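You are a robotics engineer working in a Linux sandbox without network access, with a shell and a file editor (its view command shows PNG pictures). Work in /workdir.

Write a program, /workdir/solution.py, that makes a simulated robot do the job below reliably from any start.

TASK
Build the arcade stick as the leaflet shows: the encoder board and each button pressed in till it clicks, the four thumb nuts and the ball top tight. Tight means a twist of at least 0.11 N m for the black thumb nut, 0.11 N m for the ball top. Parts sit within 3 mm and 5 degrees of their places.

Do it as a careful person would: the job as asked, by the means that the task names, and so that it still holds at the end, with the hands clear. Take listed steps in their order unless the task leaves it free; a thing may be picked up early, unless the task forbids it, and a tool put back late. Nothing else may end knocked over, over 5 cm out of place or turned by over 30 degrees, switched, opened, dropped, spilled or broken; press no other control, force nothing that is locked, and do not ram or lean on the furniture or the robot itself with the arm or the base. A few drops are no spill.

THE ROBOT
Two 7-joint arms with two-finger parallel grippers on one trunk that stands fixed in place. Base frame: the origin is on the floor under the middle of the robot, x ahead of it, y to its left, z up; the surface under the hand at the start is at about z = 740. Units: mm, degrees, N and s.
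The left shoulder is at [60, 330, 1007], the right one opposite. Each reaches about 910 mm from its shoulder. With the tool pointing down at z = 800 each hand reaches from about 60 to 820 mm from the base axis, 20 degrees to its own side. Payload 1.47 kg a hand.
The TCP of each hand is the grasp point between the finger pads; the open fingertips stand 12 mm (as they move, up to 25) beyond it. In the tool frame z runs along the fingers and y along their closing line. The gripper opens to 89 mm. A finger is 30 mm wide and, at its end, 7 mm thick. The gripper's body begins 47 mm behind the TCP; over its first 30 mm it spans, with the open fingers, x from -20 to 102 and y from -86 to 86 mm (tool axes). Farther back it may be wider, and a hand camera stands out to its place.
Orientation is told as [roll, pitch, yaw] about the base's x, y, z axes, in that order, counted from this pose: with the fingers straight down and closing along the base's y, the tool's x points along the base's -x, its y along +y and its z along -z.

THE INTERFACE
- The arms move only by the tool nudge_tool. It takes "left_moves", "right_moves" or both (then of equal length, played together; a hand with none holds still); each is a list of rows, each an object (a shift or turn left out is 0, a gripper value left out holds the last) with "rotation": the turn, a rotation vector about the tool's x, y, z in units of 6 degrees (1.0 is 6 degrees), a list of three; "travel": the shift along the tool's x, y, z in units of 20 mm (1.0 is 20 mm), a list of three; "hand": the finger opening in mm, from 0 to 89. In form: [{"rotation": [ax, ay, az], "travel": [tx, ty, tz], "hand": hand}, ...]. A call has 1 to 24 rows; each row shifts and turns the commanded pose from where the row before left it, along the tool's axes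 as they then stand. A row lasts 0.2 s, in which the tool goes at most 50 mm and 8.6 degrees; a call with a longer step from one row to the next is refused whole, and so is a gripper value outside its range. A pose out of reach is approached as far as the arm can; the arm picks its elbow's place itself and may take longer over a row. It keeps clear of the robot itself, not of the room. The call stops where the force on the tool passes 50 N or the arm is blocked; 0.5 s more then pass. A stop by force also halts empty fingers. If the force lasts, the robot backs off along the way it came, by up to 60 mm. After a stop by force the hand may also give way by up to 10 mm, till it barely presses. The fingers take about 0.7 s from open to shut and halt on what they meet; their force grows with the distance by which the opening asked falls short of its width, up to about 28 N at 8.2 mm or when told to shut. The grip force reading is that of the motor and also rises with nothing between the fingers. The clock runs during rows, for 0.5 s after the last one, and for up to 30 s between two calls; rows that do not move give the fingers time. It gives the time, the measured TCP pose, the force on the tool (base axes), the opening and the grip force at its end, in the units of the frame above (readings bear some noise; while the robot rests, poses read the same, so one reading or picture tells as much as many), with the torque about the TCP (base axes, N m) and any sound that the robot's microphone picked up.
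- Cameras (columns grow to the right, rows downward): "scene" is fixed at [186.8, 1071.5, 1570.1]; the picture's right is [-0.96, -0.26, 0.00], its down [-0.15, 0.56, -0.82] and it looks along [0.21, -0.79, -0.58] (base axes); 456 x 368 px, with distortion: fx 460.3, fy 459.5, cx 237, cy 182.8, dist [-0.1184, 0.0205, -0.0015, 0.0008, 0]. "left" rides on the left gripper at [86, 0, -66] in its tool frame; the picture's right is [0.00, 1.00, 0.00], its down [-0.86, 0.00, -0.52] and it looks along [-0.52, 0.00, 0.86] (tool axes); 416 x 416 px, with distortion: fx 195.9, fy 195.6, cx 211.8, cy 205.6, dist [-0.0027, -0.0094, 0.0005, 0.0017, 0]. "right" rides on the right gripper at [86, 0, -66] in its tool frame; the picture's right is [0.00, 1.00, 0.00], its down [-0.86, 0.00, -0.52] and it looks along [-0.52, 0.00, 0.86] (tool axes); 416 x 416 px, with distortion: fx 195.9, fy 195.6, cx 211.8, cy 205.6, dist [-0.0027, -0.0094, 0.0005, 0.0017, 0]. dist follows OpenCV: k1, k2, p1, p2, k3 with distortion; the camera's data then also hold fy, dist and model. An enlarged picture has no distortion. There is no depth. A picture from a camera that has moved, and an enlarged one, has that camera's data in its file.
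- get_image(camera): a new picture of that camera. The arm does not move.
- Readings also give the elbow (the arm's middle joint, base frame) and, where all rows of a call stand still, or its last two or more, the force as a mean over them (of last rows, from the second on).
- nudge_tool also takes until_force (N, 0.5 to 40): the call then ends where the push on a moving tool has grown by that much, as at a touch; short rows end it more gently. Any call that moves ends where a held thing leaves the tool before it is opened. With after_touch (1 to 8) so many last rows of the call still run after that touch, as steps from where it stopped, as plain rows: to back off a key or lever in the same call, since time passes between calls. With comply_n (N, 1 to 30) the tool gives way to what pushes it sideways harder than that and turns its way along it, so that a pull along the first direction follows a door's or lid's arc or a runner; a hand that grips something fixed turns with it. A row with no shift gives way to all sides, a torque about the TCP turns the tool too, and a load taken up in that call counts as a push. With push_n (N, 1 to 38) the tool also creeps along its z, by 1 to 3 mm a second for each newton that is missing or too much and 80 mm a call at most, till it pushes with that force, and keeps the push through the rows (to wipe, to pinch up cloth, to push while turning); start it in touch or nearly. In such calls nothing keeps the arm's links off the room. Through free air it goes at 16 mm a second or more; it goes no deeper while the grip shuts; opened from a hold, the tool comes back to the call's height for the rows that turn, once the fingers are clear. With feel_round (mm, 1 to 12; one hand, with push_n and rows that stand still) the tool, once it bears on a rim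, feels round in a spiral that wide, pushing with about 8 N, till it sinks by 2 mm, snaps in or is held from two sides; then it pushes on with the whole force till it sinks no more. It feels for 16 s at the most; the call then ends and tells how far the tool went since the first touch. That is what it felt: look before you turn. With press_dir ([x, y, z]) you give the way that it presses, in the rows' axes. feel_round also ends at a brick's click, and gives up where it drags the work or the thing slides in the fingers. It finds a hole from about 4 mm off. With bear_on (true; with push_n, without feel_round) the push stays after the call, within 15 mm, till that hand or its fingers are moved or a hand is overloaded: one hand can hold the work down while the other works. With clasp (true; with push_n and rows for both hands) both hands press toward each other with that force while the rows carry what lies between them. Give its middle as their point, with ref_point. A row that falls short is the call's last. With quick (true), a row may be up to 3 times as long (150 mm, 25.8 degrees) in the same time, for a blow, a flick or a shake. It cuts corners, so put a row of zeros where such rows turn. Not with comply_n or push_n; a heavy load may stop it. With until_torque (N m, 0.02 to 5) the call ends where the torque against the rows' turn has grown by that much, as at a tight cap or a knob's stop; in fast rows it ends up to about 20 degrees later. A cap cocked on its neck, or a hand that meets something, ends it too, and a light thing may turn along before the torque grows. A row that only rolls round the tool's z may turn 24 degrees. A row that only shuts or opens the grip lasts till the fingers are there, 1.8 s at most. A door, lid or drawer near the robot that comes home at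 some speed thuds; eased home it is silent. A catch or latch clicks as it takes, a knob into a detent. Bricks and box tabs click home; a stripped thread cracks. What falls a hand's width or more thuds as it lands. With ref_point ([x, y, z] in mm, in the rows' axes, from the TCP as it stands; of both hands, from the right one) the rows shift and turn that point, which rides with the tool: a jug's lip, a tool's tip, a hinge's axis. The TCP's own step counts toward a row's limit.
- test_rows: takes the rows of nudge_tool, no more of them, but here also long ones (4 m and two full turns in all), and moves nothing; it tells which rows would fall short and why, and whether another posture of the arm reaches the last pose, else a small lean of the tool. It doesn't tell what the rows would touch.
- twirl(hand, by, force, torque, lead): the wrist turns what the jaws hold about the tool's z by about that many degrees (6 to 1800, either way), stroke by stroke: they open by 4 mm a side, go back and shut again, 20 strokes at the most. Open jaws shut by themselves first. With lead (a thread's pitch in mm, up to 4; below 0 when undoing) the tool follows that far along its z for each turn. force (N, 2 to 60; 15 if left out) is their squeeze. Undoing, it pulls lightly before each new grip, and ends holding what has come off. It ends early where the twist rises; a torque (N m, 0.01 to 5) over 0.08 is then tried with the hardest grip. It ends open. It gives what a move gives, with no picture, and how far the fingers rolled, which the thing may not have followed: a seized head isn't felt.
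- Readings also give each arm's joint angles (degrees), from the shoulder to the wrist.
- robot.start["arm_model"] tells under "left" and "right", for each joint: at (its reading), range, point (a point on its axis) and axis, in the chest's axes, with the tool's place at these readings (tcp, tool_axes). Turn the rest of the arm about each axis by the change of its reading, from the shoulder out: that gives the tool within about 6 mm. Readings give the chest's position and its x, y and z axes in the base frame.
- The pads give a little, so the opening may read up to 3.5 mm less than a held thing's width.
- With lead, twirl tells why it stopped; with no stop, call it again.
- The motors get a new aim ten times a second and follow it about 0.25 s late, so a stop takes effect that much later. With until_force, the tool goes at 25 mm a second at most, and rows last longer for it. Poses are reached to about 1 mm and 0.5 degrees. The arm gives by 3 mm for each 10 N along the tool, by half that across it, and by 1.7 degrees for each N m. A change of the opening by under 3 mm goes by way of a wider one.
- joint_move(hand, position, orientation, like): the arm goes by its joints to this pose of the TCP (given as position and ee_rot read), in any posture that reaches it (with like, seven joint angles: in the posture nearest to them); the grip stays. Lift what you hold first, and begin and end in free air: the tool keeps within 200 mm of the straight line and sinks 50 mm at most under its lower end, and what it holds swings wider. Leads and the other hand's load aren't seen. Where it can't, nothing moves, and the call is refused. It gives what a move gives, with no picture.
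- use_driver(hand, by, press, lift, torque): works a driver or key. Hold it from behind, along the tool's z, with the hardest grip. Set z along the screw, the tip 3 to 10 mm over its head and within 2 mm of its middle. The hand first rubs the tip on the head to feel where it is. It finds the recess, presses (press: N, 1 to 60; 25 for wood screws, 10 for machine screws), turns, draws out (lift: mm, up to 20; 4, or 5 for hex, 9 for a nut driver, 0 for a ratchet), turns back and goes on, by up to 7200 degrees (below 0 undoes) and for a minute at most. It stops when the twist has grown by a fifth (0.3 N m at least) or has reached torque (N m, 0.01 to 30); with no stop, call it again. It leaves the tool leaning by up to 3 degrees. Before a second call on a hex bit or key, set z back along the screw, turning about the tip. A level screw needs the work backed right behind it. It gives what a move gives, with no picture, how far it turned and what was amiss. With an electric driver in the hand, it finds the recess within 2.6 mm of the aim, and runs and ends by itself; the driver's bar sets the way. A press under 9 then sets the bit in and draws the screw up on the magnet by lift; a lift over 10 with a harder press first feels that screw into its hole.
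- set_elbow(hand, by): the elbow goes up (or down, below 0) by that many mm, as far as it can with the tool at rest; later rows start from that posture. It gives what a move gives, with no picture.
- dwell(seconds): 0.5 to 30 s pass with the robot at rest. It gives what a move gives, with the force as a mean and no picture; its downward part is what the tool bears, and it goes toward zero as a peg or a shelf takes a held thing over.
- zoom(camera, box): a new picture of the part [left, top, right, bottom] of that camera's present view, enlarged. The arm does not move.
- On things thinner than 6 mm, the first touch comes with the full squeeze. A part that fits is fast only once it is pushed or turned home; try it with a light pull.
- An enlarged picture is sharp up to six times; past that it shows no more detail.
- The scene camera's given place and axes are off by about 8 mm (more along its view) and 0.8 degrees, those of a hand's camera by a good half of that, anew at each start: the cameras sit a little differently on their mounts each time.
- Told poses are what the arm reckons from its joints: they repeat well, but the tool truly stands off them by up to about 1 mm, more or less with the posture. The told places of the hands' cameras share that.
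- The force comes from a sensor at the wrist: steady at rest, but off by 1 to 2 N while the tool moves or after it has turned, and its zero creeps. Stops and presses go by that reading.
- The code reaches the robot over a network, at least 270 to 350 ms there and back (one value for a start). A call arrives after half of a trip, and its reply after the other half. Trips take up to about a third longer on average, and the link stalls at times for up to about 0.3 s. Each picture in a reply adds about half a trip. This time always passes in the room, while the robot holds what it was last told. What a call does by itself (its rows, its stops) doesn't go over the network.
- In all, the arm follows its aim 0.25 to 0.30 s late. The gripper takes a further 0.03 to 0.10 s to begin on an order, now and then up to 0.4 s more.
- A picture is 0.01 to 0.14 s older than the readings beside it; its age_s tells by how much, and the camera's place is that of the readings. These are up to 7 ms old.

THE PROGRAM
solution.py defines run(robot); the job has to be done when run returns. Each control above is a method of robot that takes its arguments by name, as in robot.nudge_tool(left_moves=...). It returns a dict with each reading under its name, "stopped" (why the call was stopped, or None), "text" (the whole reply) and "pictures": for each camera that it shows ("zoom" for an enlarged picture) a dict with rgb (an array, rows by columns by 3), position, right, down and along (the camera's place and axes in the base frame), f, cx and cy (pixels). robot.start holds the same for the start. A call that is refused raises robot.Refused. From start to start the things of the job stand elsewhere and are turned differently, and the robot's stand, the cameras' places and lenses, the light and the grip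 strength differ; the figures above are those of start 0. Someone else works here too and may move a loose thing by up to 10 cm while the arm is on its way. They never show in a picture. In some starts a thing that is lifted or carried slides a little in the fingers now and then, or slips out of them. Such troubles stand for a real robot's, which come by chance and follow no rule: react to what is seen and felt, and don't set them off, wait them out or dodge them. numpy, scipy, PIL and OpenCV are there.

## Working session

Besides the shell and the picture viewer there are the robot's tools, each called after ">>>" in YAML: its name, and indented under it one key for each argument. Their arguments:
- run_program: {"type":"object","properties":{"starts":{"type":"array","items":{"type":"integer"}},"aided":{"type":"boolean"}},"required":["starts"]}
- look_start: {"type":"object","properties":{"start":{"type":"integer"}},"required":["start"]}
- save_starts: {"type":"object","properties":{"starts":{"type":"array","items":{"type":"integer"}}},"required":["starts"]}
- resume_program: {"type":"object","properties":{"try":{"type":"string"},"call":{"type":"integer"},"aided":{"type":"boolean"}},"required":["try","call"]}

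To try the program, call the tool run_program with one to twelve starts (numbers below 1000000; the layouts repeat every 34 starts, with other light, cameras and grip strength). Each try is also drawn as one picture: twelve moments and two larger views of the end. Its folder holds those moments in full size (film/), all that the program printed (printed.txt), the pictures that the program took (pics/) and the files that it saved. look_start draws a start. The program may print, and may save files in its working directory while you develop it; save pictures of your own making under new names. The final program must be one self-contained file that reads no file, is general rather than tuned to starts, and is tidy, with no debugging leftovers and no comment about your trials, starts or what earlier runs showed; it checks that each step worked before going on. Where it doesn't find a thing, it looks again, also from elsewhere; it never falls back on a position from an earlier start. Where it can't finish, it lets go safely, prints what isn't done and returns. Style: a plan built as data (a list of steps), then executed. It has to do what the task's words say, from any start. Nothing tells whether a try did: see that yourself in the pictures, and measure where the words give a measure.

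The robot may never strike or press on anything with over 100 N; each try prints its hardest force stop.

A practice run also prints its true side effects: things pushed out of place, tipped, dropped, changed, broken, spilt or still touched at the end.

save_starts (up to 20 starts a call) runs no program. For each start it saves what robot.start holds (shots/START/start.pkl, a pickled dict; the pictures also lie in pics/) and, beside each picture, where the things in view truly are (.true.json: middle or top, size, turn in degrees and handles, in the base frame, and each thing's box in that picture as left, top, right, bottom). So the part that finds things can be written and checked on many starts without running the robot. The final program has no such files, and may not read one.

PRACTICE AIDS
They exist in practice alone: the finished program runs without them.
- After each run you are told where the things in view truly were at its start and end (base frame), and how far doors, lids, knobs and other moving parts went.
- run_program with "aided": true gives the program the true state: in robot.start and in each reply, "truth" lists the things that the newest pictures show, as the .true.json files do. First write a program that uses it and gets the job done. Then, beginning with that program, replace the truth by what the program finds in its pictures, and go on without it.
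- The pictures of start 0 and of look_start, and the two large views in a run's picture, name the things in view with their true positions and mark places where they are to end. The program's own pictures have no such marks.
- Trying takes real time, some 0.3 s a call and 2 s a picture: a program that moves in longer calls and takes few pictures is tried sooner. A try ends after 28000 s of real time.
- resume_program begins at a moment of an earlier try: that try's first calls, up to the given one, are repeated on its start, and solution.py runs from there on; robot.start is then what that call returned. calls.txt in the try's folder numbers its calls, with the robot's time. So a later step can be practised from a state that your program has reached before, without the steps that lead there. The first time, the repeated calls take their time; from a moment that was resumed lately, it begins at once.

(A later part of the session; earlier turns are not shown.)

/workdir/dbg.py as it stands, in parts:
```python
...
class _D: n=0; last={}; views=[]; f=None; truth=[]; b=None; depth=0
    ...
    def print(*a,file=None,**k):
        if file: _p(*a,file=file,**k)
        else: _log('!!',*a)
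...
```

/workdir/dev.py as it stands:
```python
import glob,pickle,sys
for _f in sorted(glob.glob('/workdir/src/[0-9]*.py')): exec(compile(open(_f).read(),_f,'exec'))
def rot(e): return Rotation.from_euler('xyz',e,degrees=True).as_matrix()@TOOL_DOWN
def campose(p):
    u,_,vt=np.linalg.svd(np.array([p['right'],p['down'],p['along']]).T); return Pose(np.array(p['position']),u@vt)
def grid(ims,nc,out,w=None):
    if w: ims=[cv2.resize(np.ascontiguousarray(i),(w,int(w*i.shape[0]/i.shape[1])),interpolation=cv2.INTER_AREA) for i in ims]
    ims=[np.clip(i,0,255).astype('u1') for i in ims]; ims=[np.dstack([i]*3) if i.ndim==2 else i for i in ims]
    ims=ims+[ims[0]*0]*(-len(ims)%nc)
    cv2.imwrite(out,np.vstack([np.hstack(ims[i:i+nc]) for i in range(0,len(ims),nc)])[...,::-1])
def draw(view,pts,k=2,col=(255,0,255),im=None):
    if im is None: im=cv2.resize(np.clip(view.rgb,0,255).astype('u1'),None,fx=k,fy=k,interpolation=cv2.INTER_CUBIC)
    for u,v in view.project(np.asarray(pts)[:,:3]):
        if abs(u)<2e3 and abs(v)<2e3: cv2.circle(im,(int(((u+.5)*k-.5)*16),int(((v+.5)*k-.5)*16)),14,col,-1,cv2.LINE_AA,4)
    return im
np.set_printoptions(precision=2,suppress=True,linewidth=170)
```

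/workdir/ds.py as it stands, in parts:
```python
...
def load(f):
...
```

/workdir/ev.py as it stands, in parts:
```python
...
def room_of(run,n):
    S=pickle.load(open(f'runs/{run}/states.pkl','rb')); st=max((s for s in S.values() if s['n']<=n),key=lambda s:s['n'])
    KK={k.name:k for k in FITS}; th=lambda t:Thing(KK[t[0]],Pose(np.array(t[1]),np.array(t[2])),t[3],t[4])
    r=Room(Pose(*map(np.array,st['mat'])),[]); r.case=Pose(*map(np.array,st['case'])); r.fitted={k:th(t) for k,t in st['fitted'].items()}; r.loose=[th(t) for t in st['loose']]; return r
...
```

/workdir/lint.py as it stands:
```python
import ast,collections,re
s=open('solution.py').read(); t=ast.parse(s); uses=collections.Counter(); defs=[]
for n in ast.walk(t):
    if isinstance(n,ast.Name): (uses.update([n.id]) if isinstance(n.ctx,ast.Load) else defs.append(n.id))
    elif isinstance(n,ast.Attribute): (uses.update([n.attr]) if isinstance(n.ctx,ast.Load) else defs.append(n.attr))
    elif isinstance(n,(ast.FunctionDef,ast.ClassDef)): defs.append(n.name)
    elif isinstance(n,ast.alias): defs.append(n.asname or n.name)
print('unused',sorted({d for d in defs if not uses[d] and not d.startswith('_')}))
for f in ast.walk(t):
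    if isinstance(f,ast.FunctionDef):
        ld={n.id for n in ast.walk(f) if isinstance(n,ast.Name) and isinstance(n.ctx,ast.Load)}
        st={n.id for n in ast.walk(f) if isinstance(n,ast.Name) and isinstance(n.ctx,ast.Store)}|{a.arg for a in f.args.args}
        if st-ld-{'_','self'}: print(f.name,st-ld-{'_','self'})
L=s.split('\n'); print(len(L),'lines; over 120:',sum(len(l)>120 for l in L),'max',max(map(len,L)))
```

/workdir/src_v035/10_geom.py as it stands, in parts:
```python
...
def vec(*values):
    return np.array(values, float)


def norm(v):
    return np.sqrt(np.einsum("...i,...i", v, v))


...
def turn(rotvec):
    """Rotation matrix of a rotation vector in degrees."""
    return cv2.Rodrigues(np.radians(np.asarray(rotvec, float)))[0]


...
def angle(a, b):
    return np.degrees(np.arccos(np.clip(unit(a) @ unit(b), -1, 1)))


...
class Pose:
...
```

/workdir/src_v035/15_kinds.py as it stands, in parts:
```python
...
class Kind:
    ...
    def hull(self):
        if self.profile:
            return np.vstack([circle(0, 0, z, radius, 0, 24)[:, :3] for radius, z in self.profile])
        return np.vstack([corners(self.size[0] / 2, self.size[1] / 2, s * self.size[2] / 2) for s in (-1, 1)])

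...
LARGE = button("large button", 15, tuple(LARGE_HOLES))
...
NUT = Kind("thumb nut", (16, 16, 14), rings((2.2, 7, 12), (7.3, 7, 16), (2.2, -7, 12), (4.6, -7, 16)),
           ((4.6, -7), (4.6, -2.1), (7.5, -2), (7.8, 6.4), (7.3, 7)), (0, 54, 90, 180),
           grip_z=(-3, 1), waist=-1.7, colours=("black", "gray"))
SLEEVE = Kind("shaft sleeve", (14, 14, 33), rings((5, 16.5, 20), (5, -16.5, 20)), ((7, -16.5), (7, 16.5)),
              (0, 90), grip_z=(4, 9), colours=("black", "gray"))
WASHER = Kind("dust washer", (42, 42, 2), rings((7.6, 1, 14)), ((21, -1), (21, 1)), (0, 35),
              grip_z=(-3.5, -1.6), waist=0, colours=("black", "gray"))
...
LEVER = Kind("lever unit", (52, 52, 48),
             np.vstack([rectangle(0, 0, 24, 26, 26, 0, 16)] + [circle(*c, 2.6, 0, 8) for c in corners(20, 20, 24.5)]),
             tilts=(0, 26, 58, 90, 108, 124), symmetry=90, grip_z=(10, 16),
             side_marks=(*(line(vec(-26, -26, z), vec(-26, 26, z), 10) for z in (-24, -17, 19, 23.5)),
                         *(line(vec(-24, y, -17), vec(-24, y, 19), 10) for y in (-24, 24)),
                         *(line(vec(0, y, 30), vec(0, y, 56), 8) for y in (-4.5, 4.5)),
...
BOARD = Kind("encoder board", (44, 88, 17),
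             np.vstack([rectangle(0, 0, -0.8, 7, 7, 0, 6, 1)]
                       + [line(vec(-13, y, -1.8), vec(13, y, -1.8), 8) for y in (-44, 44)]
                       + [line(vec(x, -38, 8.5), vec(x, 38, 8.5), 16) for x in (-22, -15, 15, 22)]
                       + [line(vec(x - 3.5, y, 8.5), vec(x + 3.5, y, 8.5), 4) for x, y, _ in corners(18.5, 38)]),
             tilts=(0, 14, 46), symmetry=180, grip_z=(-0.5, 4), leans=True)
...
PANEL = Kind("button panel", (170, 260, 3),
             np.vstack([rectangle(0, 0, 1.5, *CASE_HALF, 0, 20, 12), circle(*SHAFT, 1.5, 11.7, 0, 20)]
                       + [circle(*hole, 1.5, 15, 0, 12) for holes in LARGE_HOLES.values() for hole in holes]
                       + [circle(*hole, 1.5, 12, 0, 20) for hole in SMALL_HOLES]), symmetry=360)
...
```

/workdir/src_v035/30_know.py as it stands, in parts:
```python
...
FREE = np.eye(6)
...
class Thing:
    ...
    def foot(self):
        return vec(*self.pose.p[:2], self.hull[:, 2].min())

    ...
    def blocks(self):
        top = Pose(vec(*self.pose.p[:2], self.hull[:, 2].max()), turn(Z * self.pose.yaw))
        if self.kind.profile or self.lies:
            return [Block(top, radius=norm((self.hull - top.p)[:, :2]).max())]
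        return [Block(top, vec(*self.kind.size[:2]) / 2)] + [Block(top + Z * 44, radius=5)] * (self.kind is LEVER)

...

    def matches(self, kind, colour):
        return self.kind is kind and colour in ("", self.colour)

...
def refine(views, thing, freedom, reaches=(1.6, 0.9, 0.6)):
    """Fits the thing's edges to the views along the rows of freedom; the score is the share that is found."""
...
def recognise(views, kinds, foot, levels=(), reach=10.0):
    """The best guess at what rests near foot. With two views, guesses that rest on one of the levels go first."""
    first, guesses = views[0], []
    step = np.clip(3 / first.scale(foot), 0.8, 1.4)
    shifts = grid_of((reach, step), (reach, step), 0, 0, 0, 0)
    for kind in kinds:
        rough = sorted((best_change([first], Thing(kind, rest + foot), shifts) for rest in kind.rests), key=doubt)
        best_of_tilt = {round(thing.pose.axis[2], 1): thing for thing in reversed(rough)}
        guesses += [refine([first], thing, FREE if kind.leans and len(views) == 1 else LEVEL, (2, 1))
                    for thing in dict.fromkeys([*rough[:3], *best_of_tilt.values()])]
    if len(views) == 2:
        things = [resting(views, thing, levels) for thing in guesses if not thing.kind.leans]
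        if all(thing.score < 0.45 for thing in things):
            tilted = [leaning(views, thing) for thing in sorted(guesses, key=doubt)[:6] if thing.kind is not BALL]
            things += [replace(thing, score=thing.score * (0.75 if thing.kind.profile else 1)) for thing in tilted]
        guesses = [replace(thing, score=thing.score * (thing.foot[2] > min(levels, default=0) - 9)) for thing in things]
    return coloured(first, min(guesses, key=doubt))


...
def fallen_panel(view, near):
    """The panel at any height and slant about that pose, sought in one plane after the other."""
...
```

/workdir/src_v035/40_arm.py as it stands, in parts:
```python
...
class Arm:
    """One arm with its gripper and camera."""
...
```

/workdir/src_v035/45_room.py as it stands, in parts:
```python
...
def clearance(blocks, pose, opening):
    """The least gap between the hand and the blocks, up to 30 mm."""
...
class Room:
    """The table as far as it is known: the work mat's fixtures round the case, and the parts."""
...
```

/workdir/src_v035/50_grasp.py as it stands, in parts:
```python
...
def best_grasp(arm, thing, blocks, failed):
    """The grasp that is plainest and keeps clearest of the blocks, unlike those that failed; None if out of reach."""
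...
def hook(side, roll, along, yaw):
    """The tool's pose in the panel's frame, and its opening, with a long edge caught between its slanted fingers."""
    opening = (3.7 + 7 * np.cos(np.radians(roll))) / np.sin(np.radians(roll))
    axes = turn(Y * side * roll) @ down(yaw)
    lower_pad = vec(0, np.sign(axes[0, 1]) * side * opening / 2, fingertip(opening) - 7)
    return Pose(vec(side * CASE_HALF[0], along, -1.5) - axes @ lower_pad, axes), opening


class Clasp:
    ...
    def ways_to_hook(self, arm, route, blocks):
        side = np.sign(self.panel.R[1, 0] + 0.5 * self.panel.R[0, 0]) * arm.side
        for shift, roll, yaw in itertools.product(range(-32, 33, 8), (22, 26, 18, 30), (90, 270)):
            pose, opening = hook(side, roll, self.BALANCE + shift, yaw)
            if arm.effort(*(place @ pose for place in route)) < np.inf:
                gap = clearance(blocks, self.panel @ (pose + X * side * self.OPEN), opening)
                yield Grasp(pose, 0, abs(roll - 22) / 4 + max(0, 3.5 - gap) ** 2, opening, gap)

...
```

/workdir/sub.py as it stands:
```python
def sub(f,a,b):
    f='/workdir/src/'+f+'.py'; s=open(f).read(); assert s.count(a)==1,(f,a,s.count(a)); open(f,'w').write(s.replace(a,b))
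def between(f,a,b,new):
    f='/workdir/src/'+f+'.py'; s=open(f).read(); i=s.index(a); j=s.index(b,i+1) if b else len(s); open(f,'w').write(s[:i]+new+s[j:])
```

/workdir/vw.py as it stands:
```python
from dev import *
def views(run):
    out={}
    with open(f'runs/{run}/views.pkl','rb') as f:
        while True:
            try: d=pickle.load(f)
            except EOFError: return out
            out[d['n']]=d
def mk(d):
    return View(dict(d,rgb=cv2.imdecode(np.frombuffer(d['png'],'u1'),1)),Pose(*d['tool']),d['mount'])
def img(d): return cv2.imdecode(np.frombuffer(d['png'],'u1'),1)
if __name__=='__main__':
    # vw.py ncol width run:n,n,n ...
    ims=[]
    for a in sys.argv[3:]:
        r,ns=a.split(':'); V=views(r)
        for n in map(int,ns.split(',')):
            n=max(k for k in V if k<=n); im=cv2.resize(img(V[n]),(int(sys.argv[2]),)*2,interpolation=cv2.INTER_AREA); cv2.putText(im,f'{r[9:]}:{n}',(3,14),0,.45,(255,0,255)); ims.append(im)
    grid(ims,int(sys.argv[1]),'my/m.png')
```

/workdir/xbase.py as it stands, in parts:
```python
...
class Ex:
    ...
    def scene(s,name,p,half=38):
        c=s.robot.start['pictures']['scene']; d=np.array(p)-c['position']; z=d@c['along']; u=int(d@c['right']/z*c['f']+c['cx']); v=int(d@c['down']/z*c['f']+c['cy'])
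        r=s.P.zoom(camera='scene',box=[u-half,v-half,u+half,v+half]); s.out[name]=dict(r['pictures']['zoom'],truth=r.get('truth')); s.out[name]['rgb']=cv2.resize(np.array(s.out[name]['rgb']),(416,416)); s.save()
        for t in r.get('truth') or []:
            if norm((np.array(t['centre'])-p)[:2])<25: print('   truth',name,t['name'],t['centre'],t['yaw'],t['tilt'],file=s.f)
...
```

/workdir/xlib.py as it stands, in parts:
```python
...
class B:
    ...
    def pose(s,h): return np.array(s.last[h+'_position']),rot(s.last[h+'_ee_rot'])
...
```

View /workdir/my/m.png

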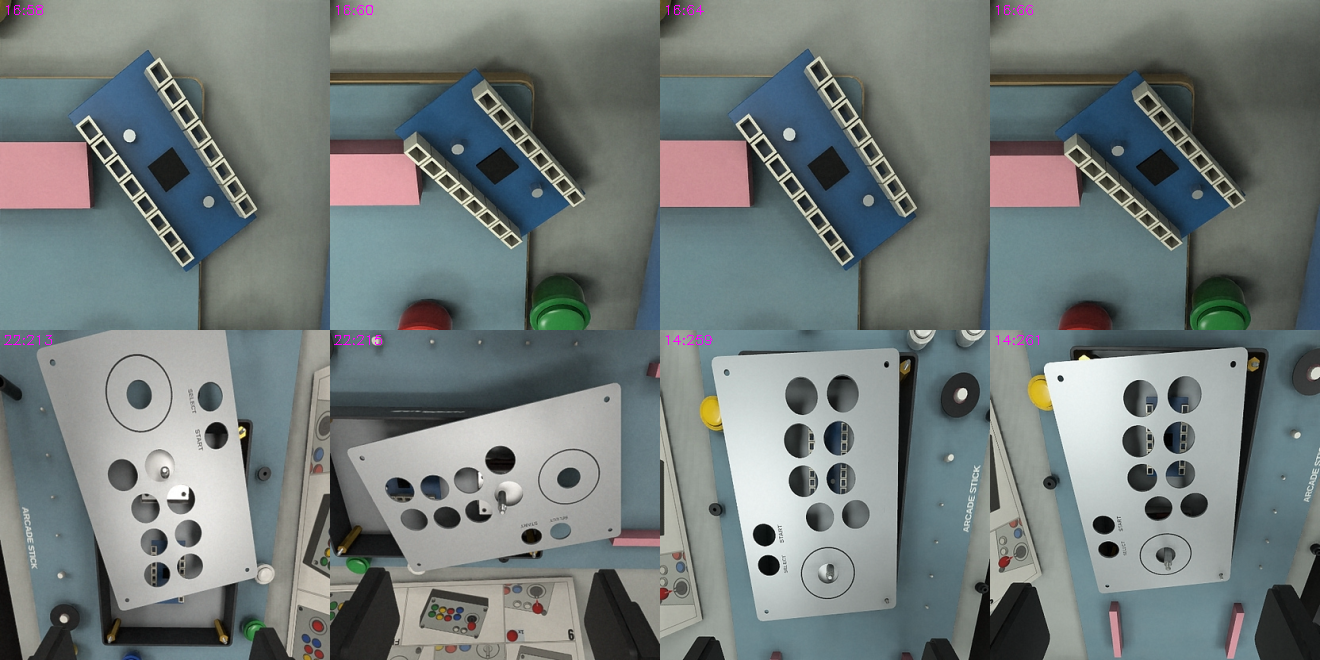

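```bash
cd /workdir; export OMP_NUM_THREADS=1 OPENBLAS_NUM_THREADS=1; cat > e.py <<'E'
from sub import *
sub('30_know','''        guesses = [replace(thing, score=thing.score * (thing.foot[2] > min(levels, default=0) - 9)) for thing in things]
''','''        guesses = [replace(thing, score=thing.score * thing.is_over(min(levels, default=0))) for thing in things]
''')
sub('30_know','''    def matches(self, kind, colour):''','''    def is_over(self, level):
        """Whether it may rest on that level; what leans may hang over the level's edge."""
        return (self.pose.p[2] if self.kind.leans else self.foot[2] + 9) > level

    def matches(self, kind, colour):''')
sub('50_grasp','range(-32, 33, 8), (22, 26, 18, 30)','range(-48, 49, 8), (22, 26, 18, 30)')
sub('50_grasp','abs(roll - 22) / 4 + max(0, 3.5 - gap) ** 2, opening, gap)','abs(roll - 22) / 4 + max(0, 3.5 - gap) ** 2 + 15 * (gap < 0), opening, gap)')
E
python3 e.py; cat > t.py <<'E'
from ev import *
np.set_printoptions(suppress=True,precision=1,linewidth=150)
for r,a,b,p,y in (('035_start22',213,215,(427,176,807),13),('035_start14',259,261,(441,110,807),5)):
    V=views(r); room=room_of(r,a); vs=[mk(V[a]),mk(V[b])]
    P=refine(vs,fallen_panel(vs[0],Pose(vec(*p),turn(Z*y))),FREE,(8,4,2,1)); print(P.pose.p,P.hull[:4,2])
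    room.loose=[t for t in room.loose if t.kind is not PANEL]
    for side in (-1,1):
      for op in (5,3):
        print(side,op,np.array([max(clearance(room.blocks(),P.pose@(hook(side,roll,4.5+s,90)[0]+X*side*op),hook(side,roll,0,90)[1]) for roll in (18,22,26,30)) for s in range(-64,65,8)]))
E
python3 t.py; cat > x2.py <<'E'
from ev import *
np.set_printoptions(suppress=True,precision=0)
S=pickle.load(open('runs/035_start39/states.pkl','rb'))
for k in ('edge',): print([(t[0],t[3],np.array(t[1]),round(t[4],2)) for t in S[k]['loose'] if t[1][0]<250])
E
python3 x2.py
```

```text
[427.4 176.1 814.3] [808.9 821.3 816.7 804.3]
-1 5 [ 3.7  3.7  3.9  4.1  4.8  5.9  6.3  6.6  7.5  8.8 10.3 11.9 12.6  9.9  9.8  9.8  9.9]
-1 3 [ 3.7  3.7  3.7  3.9  4.1  4.8  5.9  6.3  6.6  7.5  8.8 10.3 11.   8.6  8.6  8.6  8.7]
1 5 [ 4.3  2.3  0.4 -1.4 -1.6 -1.4 -1.7 -1.5 -1.5 -4.2 -5.  -3.9 -5.  -3.7 -1.7  6.  11.3]
1 3 [ 2.3  0.4 -1.4 -1.6 -1.4 -1.7 -1.5 -1.5 -1.6 -3.7 -4.4 -3.5 -4.4 -3.3 -1.5  5.6 11. ]
[441.3 110.6 813.8] [817.1 804.8 807.5 819.8]
-1 5 [ 1.2  1.2  0.8  0.5 -0.2 -0.8 -1.4 -1.8 -1.8 -1.2 -0.5 -0.6 -0.5 -0.6 -1.2 -1.8 -1.8]
-1 3 [-0.1  0.5  1.1  1.1  1.3  0.7  0.5 -0.1 -0.7 -1.4 -1.8 -1.8 -1.3 -0.6 -0.5 -0.4 -0.7]
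1 5 [16.8 16.2 15.6 15.  14.4 13.8 13.2 12.6 12.  11.4 10.8 10.2  9.6  9.1  8.5  8.   7.4]
1 3 [15.  14.4 13.7 13.1 12.5 11.9 11.4 10.8 10.2  9.6  9.1  8.5  8.   7.5  7.   6.5  6.1]
[('large button', 'green', array([ 211., -230.,  753.]), 0.4), ('thumb nut', 'black', array([238., -69., 758.]), 0.68), ('thumb nut', 'black', array([203., 333., 747.]), 0.77), ('shaft sleeve', 'black', array([194., 247., 747.]), 0.33)]
```

```bash
cd /workdir; export OMP_NUM_THREADS=1 OPENBLAS_NUM_THREADS=1; cat > e.py <<'E'
from sub import *
sub('50_grasp','range(-48, 49, 8), (22, 26, 18, 30)','range(-64, 65, 8), (22, 26, 18, 30)')
E
python3 e.py; cat > reach.py <<'E'
"""static check: best grasp of every listed part in the layouts given"""
from dev import *
import json
KS={'lever unit':LEVER,'button panel':PANEL,'shaft sleeve':SLEEVE,'dust washer':WASHER,'encoder board':BOARD,'black thumb nut':NUT,'large button':LARGE}
class Rb: pass
for n in map(int,sys.argv[1:]):
    r=Rb(); r.start=pickle.load(open(f'shots/{n}/start.pkl','rb')); A=[Arm(r,k) for k in('left','right')]
    T=json.load(open(glob.glob(f'shots/{n}/pics/*scene.true.json')[0]))['things']
    case=Pose([vec(*t['centre'][:2],806)+[25,-290,0] for t in T if 'panel' in t['name']][0]); room=Room(case,A)
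    for t in T:
        k=KS[t['name']]; room.loose.append(Thing(k,Pose(vec(*t['centre'])-Z*22*(k is LEVER),turn(Z*(t['yaw']+(90 if k in(BOARD,PANEL) else 0)))@turn(Y*t['tilt']*(k is not BOARD))),'',1.))
    out=[]
    for kind in (BOARD,LEVER,PANEL,NUT,LARGE,SLEEVE,WASHER):
        for t in [t for t in room.loose if t.kind is kind]:
            if kind in (PANEL,BOARD): continue
            gs=[]
            for a in sorted(A,key=lambda a:abs(norm((t.pose.p-a.chain.shoulder)[:2])-460)):
                g=best_grasp(a,t,room.blocks(t),[]); gs+=[g]*bool(g)
                if g and g.cost<5: break
            g=min(gs,key=lambda g:g.cost,default=None)
            if not g or g.gap<1 or g.cost>12: out.append(f"{kind.name.split()[1]} {t.pose.p.astype(int)} t{angle(t.pose.axis,Z):.0f} "+(f"c{g.cost:.0f} gap{g.gap:.1f}" if g else 'NONE'))
        room.loose=[t for t in room.loose if t.kind is not kind]
        if kind is PANEL: room.fitted[1]=Thing(PANEL,case+Z*1.5)
    if out: print(n,'; '.join(out),flush=True)
E
(timeout 200 python3 reach.py $(seq 0 16) > my/r0.txt 2>&1 & timeout 200 python3 reach.py $(seq 17 33) > my/r1.txt 2>&1; wait); cat my/r0.txt my/r1.txt
```

```text
5 nut [203 333 747] t180 c20 gap1.8
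8 nut [375  87 758] t0 c4 gap0.9
9 button [ 290 -386  755] t82 c12 gap-0.8
10 button [ 260 -225  755] t82 c14 gap3.9; button [ 322 -387  755] t82 c15 gap6.5
19 button [ 563 -337  755] t82 c18 gap1.6
21 nut [222 304 748] t90 c22 gap2.7
24 button [ 376 -387  755] t82 c14 gap-1.2
25 button [ 619 -387  755] t82 c14 gap3.2
26 nut [203 314 748] t92 c22 gap2.7
28 sleeve [220  70 747] t90 c11 gap-0.0
```

```bash
cd /workdir && cp -r src src_v036 && ./build.sh && python3 lint.py; wc -l solution.py; cat sims.sh; cat build.sh
```

```text
unused ['run']
2277 lines; over 120: 0 max 120
2276 solution.py
#!/bin/bash
# sims.sh slip N... : offline runs two at a time
export OMP_NUM_THREADS=1 OPENBLAS_NUM_THREADS=1; p=$1; shift
echo "$@" | tr ' ' '\n' | xargs -P2 -I{} sh -c "timeout 270 python3 sim.py {} $p {} $X 2>&1 | tail -4 | cut -c1-200"
for n in "$@"; do echo "- $n"; grep -hE '!!|CRASH|BUMP|NOIK|SIM' runs/sim$n/log.txt | grep -v 'slipped out' | sed -E 's/\| stopped in row.*//; s/ +/ /g' | cut -c1-130 | head -${H:-14}; done
#!/bin/bash
# usage: build.sh [extra files]  -> solution.py
cd /workdir; cat src/[0-9]*.py "$@" > solution.py; python3 -m py_compile solution.py
```

```bash
cd /workdir && export OMP_NUM_THREADS=1 OPENBLAS_NUM_THREADS=1 && ./sims.sh 0 16 5
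```

```text
16 82s sim 1838s unseated: []
5 100s sim 2567s unseated: []
- 16
817 1838s !! the arcade stick is built
- 5
963 2238s !! fit the ball top at (-4, 78): the ball top is not on its thread
1094 2567s !! the arcade stick is built
```

```bash
cd /workdir && grep -n '' runs/sim5/log.txt | awk -F: '{print}' | grep -E ':(9[2-6][0-9]) ' | cut -c1-220 | tail -60
```

```text
424:920 2026s    twirl  by=210 tq=0.16 j3=0.0 j7=-105.0 [429.06, 182.94, 871.55]
425:922 2038s    twirl  by=210 tq=0.16 j3=0.0 j7=-105.0 [429.06, 182.94, 870.97]
426:924 2050s    twirl  by=210 tq=0.16 j3=0.0 j7=-105.0 [429.06, 182.94, 870.39]
427:926 2062s    twirl  by=210 tq=0.16 j3=0.0 j7=-105.0 [429.06, 182.94, 869.8]
428:929 2076s    twirl  by=210 tq=0.16 j3=0.0 j7=-105.0 [429.06, 182.93, 871.16]
429:931 2088s    twirl  by=210 tq=0.16 j3=0.0 j7=-105.0 [429.06, 182.93, 870.58]
430:933 2100s    twirl  by=210 tq=0.16 j3=0.0 j7=-105.0 [429.06, 182.93, 870.0]
431:936 2113s    twirl  by=210 tq=0.16 j3=0.0 j7=-105.0 [429.05, 182.94, 871.15]
432:938 2125s    twirl  by=210 tq=0.16 j3=0.0 j7=-105.0 [429.05, 182.94, 870.57]
433:940 2138s    twirl  by=210 tq=0.16 j3=0.0 j7=-105.0 [429.05, 182.94, 869.99]
434:943 2151s    twirl  by=210 tq=0.16 j3=0.0 j7=-105.0 [429.06, 182.94, 871.16]
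435:945 2163s    twirl  by=210 tq=0.16 j3=0.0 j7=-105.0 [429.06, 182.94, 870.57]
436:947 2175s    twirl  by=210 tq=0.16 j3=0.0 j7=-105.0 [429.06, 182.94, 869.99]
437:950 2189s    twirl  by=210 tq=0.16 j3=0.0 j7=-105.0 [429.06, 182.93, 871.16]
438:952 2201s    twirl  by=210 tq=0.16 j3=0.0 j7=-105.0 [429.06, 182.93, 870.58]
439:954 2213s    twirl  by=210 tq=0.16 j3=0.0 j7=-105.0 [429.06, 182.93, 869.99]
440:957 2226s    twirl  by=210 tq=0.16 j3=0.0 j7=-105.0 [429.05, 182.94, 871.16]
441:963 2238s feel L [429.1 182.9 892.8]y-96.7t0 -> 0.00  at [0. 0. 0.] F[0.0, 0.0, 0.0] j3=0
442:963 2238s probe L [429.1 182.9 872.5] 9 -> -4.00  
443:963 2238s !! fit the ball top at (-4, 78): the ball top is not on its thread
444:963 2238s > recover 
445:967 2242s > move_case [433.  104.8 806. ]y-0.1t0
446:967 2242s > scan -3.95 77.94 290.00
```

```bash
cd /workdir && cat src/70_builder.py src/80_plan.py
```

```text
# ---------------------------------------------------------------- fitting parts

TIGHT, TIGHT_ENOUGH = 0.16, 0.13    # N m; the task asks for 0.11
STROKE = 105                        # how far the wrist rolls to each side of its middle when it screws
PANEL_ENDS = ((-50, 95, DECK), (50, -100, DECK))
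WIGGLES = [np.zeros(3)] + [turn(Z * 137.5 * k) @ X * 0.55 * np.sqrt(k + 1) for k in range(1, 15)]


class Builder(Handler):
    """The actions that the plan's steps are made of."""

    def __init__(self, robot):
        super().__init__(robot)
        self.worker = self.arms[0]      # the arm that fits the present part

    def get_ready(self, _):
        self.room = Room(self.find_case(), self.arms)
        first, second = (self.calibrate(arm) for arm in self.arms)
        if norm(first.p - second.p) > 3:
            raise Trouble("the two cameras do not agree on the case")
        self.room = Room(between(first, second, 99, 99, 2)[0], self.arms)
        for arm, case in zip(self.arms, (first, second)):
            arm.skew = self.room.case.inv @ case

    def survey(self, _):
        for viewpoint in SURVEY:
            self.scan(*viewpoint)

    def insert(self, step):
        """Fetches the part and lowers it into its seat. The hand keeps hold."""
        if self.attempt:
            self.follow_case(step)
        arm, goal = self.fetch(step)
        fit, self.worker = step.fit, arm
        part = replace(arm.held, pose=self.room.case @ step.seat)
        try:
            self.carry(arm, goal + Z * (fit.entry + 14))
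            arm.home_in(goal + Z * (fit.entry + 14), step=8)
            self.check_hold(arm)
            self.feel_in(arm, goal, fit)
        except Missing:
            if norm((arm.pose.p - goal.p)[:2]) > (35 if step.kind in (LEVER, WASHER) else 6):
                raise
            part.score = 0.5        # it has fallen, and may well be in its seat
        self.room.fitted[step] = part

    def feel_in(self, arm, goal, fit):
        """Lowers the hand to the goal, trying round about whenever the part meets a rim."""
        if arm.feel(goal + Z * (fit.entry + 4), step=3, force=3) > 2:
            self.room.changed.append(goal.p)
            raise Trouble(f"something is in the {arm.held.kind.name}'s way")
        arm.clicked, height, middle, tries = False, fit.entry + 1, goal, 0
        while height > fit.caught and not arm.clicked:
            if tries == len(WIGGLES):
                raise Trouble(f"the {arm.held.kind.name} does not go in")
            aim, before = middle + WIGGLES[tries], height
            arm.home_in(aim + Z * (height + 2.5), step=3)
            height = fit.deepest + arm.feel(aim + Z * fit.deepest, step=1.5 if fit.entry > 30 else 1)
            for rubbing in ({}, {"feel_round": 3}):
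                if fit.rubs and height > fit.caught and tries % 3 == 0:
                    arm.play([{}] * 3, push_n=6, **rubbing)
                    height = (arm.pose.p - goal.p)[2]
                    aim = Pose(arm.pose.p - Z * height, goal.R)
            middle, tries = (aim, 1) if height < before - 4 else (middle, tries + 1)

    def push_home(self, arm):
        """Presses harder and harder till there is a click; tells whether there was one."""
        for force in (9, 16, 24, 32):
            if not arm.clicked:
                arm.play([{}] * 3, push_n=force)
        return arm.clicked

    def snap_held(self, step):
        arm = self.worker
        if not arm.held:
            raise Missing(f"the {step.kind.name} is no longer in the hand", arm.pose.p)
        arm.play([{}] * 3, push_n=8)
        if not self.push_home(arm):
            raise Missing(f"the {step.kind.name} did not click", arm.pose.p)

    def let_go(self, _):
        if self.worker.held:
            self.worker.release(7)
        self.worker.go(self.worker.aim + Z * 22, step=6)

    def top_of(self, step):
        return (self.room.case @ self.worker.skew @ step.seat)(Z * step.kind.size[2] / 2)

    def hub_of(self, step):
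        """Where the TCP is when the fingers have the best hold on the seated part."""
        kind = step.kind
        return self.top_of(step) + Z * (kind.grip_z[0] - kind.size[2] / 2 + fingertip(kind.width(1)))

    def press(self, step):
        """Presses a button that lies in its hole with the shut fingers."""
        arm, top = self.worker, self.top_of(step)
        if not -2 < self.probe(self.use(arm), top, 15) < 17:
            raise Missing("the button is not in its hole", top)
        clicked = self.push_home(arm)
        proud = (arm.pose(Z * fingertip(0)) - top)[2]
        self.rise(arm)
        if proud > 3:
            raise Missing("the button does not go into its hole", top)
        if not clicked and proud > 0.3:
            raise Trouble("the button did not click")

    def tighten(self, step):
        """Screws the part down till it is tight, and feels that it has come all the way."""
        arm, top, kind = self.worker, self.top_of(step), step.kind
        if not arm.held:
            self.grip_on_thread(arm, step)
        tight = self.screw(arm, step)
        arm.go(arm.aim + Z * kind.size[2], step=8)
        proud = self.probe(arm, top, 9)
        if proud < -2.5:
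            raise Missing(f"the {kind.name} is not on its thread", top)
        if proud > (1.8 if tight else step.fit.caught - 2):
            self.unscrew(arm, step)
        if proud > 1.8 or not tight:
            raise Trouble(f"the {kind.name} has not run home")

    def unscrew(self, arm, step):
        """Turns a part back that sits askew on its thread, and takes it off if it comes with a light pull."""
        self.grip_on_thread(arm, step)
        for _ in range(3):
            arm.roll(STROKE - arm.chain.wrist_roll(arm.joints))
            arm.call("twirl", hand=arm.name, by=-2 * STROKE, force=30, lead=-step.fit.lead)
            arm.release(8)
        kind, width = step.kind, step.kind.width(1)
        arm.take(Thing(kind, Pose(arm.pose(Z * (fingertip(width) + kind.grip_z[0]))), kind.colours[0], SURE), width)
        if arm.feel(arm.aim + Z * 12, step=2, force=4) < 2:
            raise Missing(f"the {kind.name} sat askew on its thread", arm.pose.p)
        arm.release(8)

    def screw(self, arm, step):
        """Turns the part stroke by stroke, with the hand kept on its axis; tells whether it became tight."""
        arm.held, torque, height, hub = None, TIGHT, arm.pose.p[2], self.hub_of(step)
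        for _ in range(22):
            by = float(STROKE - arm.chain.wrist_roll(arm.joints))
            if by > 20:
                reply = arm.call("twirl", hand=arm.name, by=by, force=15, torque=torque, lead=step.fit.lead)
                if "torque asked for" in arm.text or arm.opening < 4:
                    return arm.opening > 4
                if reply["strokes"] > 2:    # the fingers slide on it even with their hardest grip
                    torque = max(TIGHT_ENOUGH, torque - 0.015)
                height = max(hub[2] + 1, height - step.fit.lead * by / 360)
                centred = Pose(vec(*hub[:2], height), swing(arm.aim.axis, -Z) @ arm.aim.R)
                if norm(centred.p - arm.pose.p) > 1.6 or centred.turn_to(arm.pose) > 1:
                    arm.go(centred, step=2)
            arm.roll(-STROKE - arm.chain.wrist_roll(arm.joints))
        return False

    def grip_on_thread(self, arm, step):
        kind, top = step.kind, self.top_of(step)
        proud = self.probe(self.use(arm), top, 12)
        if not -2.5 < proud < step.fit.entry + 2:
            raise Missing(f"the {kind.name} is not on its thread", top)
        pose = Pose(self.hub_of(step) + Z * proud, down(heading(top - arm.chain.shoulder) + 180))
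        self.travel(arm, pose + Z * (kind.size[2] + 5), opening=kind.width(1) + 9)
        arm.feel(pose, step=3, force=3)

    def look_over(self, step):
        """Sees from two sides that the part sits in its seat."""
        expected = self.room.fitted[step]
        seen = self.inspect(self.worker, expected) or self.inspect(self.other(self.worker), expected)
        if seen and (norm(seen.pose.p - expected.pose.p) > 3.5 or angle(seen.pose.axis, Z) > 6):
            self.room.settle(seen)
        elif seen or expected.score == SURE:
            return
        raise Missing(f"the {step.kind.name} does not sit in its seat", expected.pose.p)

    def follow_case(self, _):
        self.watch_case(self.worker)

    def lay_panel(self, step):
        if self.attempt:
            self.follow_case(step)
        seat = self.room.case @ step.seat
        self.bring_panel(seat)
        self.room.loose = [thing for thing in self.room.loose if thing.kind is not PANEL]
        self.room.fitted[step] = Thing(PANEL, seat, score=SURE)

    def bring_panel(self, seat):
        """Carries the panel between both hands over the lever and lowers it on the studs, unless it lies there."""
        for _ in range(6):
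            panel, over = self.find(PANEL, ""), seat + Z * 62
            if norm(panel.hull - seat(PANEL.hull)).max() < 3.5:
                return
            lifted = Pose(vec(*panel.pose.p[:2], over.p[2]), turn(Z * panel.pose.yaw))
            route = [panel.pose, lifted, *between(lifted, over, 100, 30), seat]
            clasp = Clasp(self.arms, panel.pose, route, self.room.blocks(panel))
            if not any(self.clear_way(panel, clasp.tool(arm), clasp.hooks[arm].opening) for arm in self.arms):
                break
        try:
            self.hook_on(clasp, panel)
            self.carry_panel(clasp, lifted, over, seat)
        finally:
            self.unhook(clasp)

    def hook_on(self, clasp, panel):
        up = panel.pose.axis
        for arm in sorted(self.arms, key=lambda arm: arm.parked):
            self.travel(arm, clasp.tool(arm, gap=25) + up * 30, panel, clasp.hooks[arm].opening)
        for arm in self.arms:
            arm.go(self.room.above(clasp.tool(arm) + up * 30), step=10)
            arm.feel(clasp.tool(arm) + up * 30, step=5, force=4)
        seen = clasp.sight(panel.pose)
        if seen.score < 0.25 or norm(seen.pose.p - panel.pose.p) > 3:
            raise Missing("the panel is no longer where it was seen", panel.pose.p)
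        for arm in self.arms:
            arm.home_in(clasp.tool(arm) + up * 18, step=5)
            if arm.feel(clasp.tool(arm), step=2, force=3) > clasp.hooks[arm].slack:
                raise Trouble("a finger met something beside the panel")
        clasp.go(panel.pose, clasp.SHUT, 1)

    def carry_panel(self, clasp, lifted, over, seat):
        start = clasp.panel
        try:
            clasp.go(start + Z * 10, clasp.SHUT, 2)
            clasp.held_panel()
            clasp.carry(lifted, over)
            for height, step in ((22, 5), (14, 2)):
                goal = seat @ clasp.held_panel().inv @ clasp.panel
                clasp.go(Pose(vec(*goal.p[:2], clasp.panel.p[2]), goal.R), clasp.SHUT, 2)
                clasp.go(goal + Z * height, clasp.SHUT, step)
            for wiggle, low_enough in zip(WIGGLES, np.linspace(9.3, 13.5, 8)):
                clasp.lower(goal + wiggle + Z * 5.5, 0.7, 3)
                if clasp.panel.p[2] < goal.p[2] + low_enough:
                    return
                clasp.go(goal + wiggle + Z * 12.5, clasp.SHUT, 2)
            raise Trouble("the panel does not go on the studs")
        except Trouble as trouble:
            if isinstance(trouble, Missing):
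                self.room.settle(Thing(PANEL, Pose(vec(*clasp.panel.p[:2], seat.p[2]), clasp.panel.R)))
            if norm((clasp.panel.p - start.p)[:2]) > 10:
                clasp.carry(Pose(vec(*clasp.panel.p[:2], over.p[2]), clasp.panel.R), lifted)
            clasp.lower(start, 4, 6)
            raise

    def unhook(self, clasp):
        if clasp.gap < clasp.OPEN:
            clasp.go(clasp.panel + Z * 0.5, clasp.OPEN + 2, 1)
        for arm in self.arms:
            self.rise(arm)
        for arm in self.arms:
            arm.go(arm.aim + unit((arm.aim.p - clasp.panel.p) * [1, 1, 0]) * 25 + Y * 70 * arm.side + Z * 60)
        self.worker = self.use(self.arms[0])

    def feel_panel(self, step):
        """Feels that both ends of the panel lie on the rim, and rubs an end down that has stayed on its studs."""
        for _ in range(3):
            prouds = []
            for point in self.room.case(PANEL_ENDS):
                prouds.append(self.probe(self.worker, point, 13))
                if prouds[-1] > 1.5:
                    self.worker.play([{}] * 3, push_n=6, feel_round=4)
            if -2.5 < min(prouds) and max(prouds) <= 1.5:
                return
        self.room.settle(self.room.fitted[step])
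        raise Missing("the panel does not lie flat on the case", self.room.case.p)


# ---------------------------------------------------------------- the plan

@dataclass(eq=False)
class Fit:
    """How a kind of part goes in. Heights count from where it ends."""
    z: float            # of its middle, in the case's frame
    actions: tuple
    entry: float = 0    # where it can first touch its seat
    caught: float = 0   # under this it has gone in
    deepest: float = 0  # how far the hand takes it
    lead: float = 0     # its thread's pitch
    rubs: bool = False  # its fit is so close that it is rubbed round on the rim


@dataclass(eq=False)
class Step:
    title: str
    actions: tuple
    kind: Kind = None
    colour: str = ""
    seat: Pose = None
    fit: Fit = None


PRESSED = Fit(-2.35, (Builder.insert, Builder.let_go, Builder.press), entry=18.4, caught=14.8, deepest=12.4)
FITS = {
    BOARD: Fit(-39.3, (Builder.insert, Builder.snap_held, Builder.let_go, Builder.look_over), 8, 2.5, -2),
    LEVER: Fit(-26, (Builder.insert, Builder.let_go, Builder.look_over), entry=17, caught=8, deepest=-3),
    PANEL: Fit(1.5, (Builder.lay_panel, Builder.feel_panel)),
    NUT: Fit(10, (Builder.insert, Builder.tighten), entry=9, caught=6.3, deepest=1, lead=0.7),
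    LARGE: PRESSED,
    SMALL: PRESSED,
    SLEEVE: Fit(15, (Builder.insert, Builder.let_go, Builder.look_over), entry=43.5, caught=8, deepest=-2, rubs=True),
    WASHER: Fit(4, (Builder.insert, Builder.let_go, Builder.look_over), entry=39, caught=20, deepest=3.5),
    BALL: Fit(49.1, (Builder.insert, Builder.tighten), entry=10.4, caught=9.1, deepest=4, lead=1.0),
}


def fitting(kind, place, colour=""):
    fit = FITS[kind]
    title = f"fit the {colour + ' ' * bool(colour)}{kind.name} at {place}"
    return Step(title, fit.actions + (Builder.follow_case,), kind, colour, Pose(vec(*place, fit.z)), fit)


PLAN = [
    Step("find the case and the parts", (Builder.get_ready, Builder.survey)),
    fitting(BOARD, (0, -42)),
    fitting(LEVER, SHAFT),
    fitting(PANEL, (0, 0)),
    *(fitting(NUT, stud) for stud in STUDS),
    *(fitting(LARGE, hole, colour) for colour, holes in LARGE_HOLES.items() for hole in holes),
    *(fitting(SMALL, hole) for hole in SMALL_HOLES),
    fitting(SLEEVE, SHAFT),
    fitting(WASHER, SHAFT),
    fitting(BALL, SHAFT),
]
ATTEMPTS = 8


def perform(builder, step):
    """Does the step's actions. One that fails is tried again; if the part has gone astray, all are."""
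    actions = list(step.actions)
    for builder.attempt in range(ATTEMPTS):
        try:
            if builder.attempt and builder.room:
                builder.recover()
            while actions:
                actions[0](builder, step)
                actions.pop(0)
            return True
        except Trouble as trouble:
            print(f"{step.title}: {trouble}")
            if isinstance(trouble, Lost):
                break
            if isinstance(trouble, Missing):
                builder.room.fitted.pop(step, None)
                builder.room.changed.append(trouble.place)
                actions = list(step.actions)
    return False


def run(robot):
    builder = Builder(robot)
    undone = list(PLAN)
    while undone and perform(builder, undone[0]):
        undone.pop(0)
    try:
        if builder.room:
            builder.recover()
            for arm in builder.arms:
                builder.park(arm)
    except Trouble as trouble:
        print(f"the hands could not be drawn back: {trouble}")
    print("not done: " + "; ".join(step.title for step in undone) if undone else "the arcade stick is built")
```

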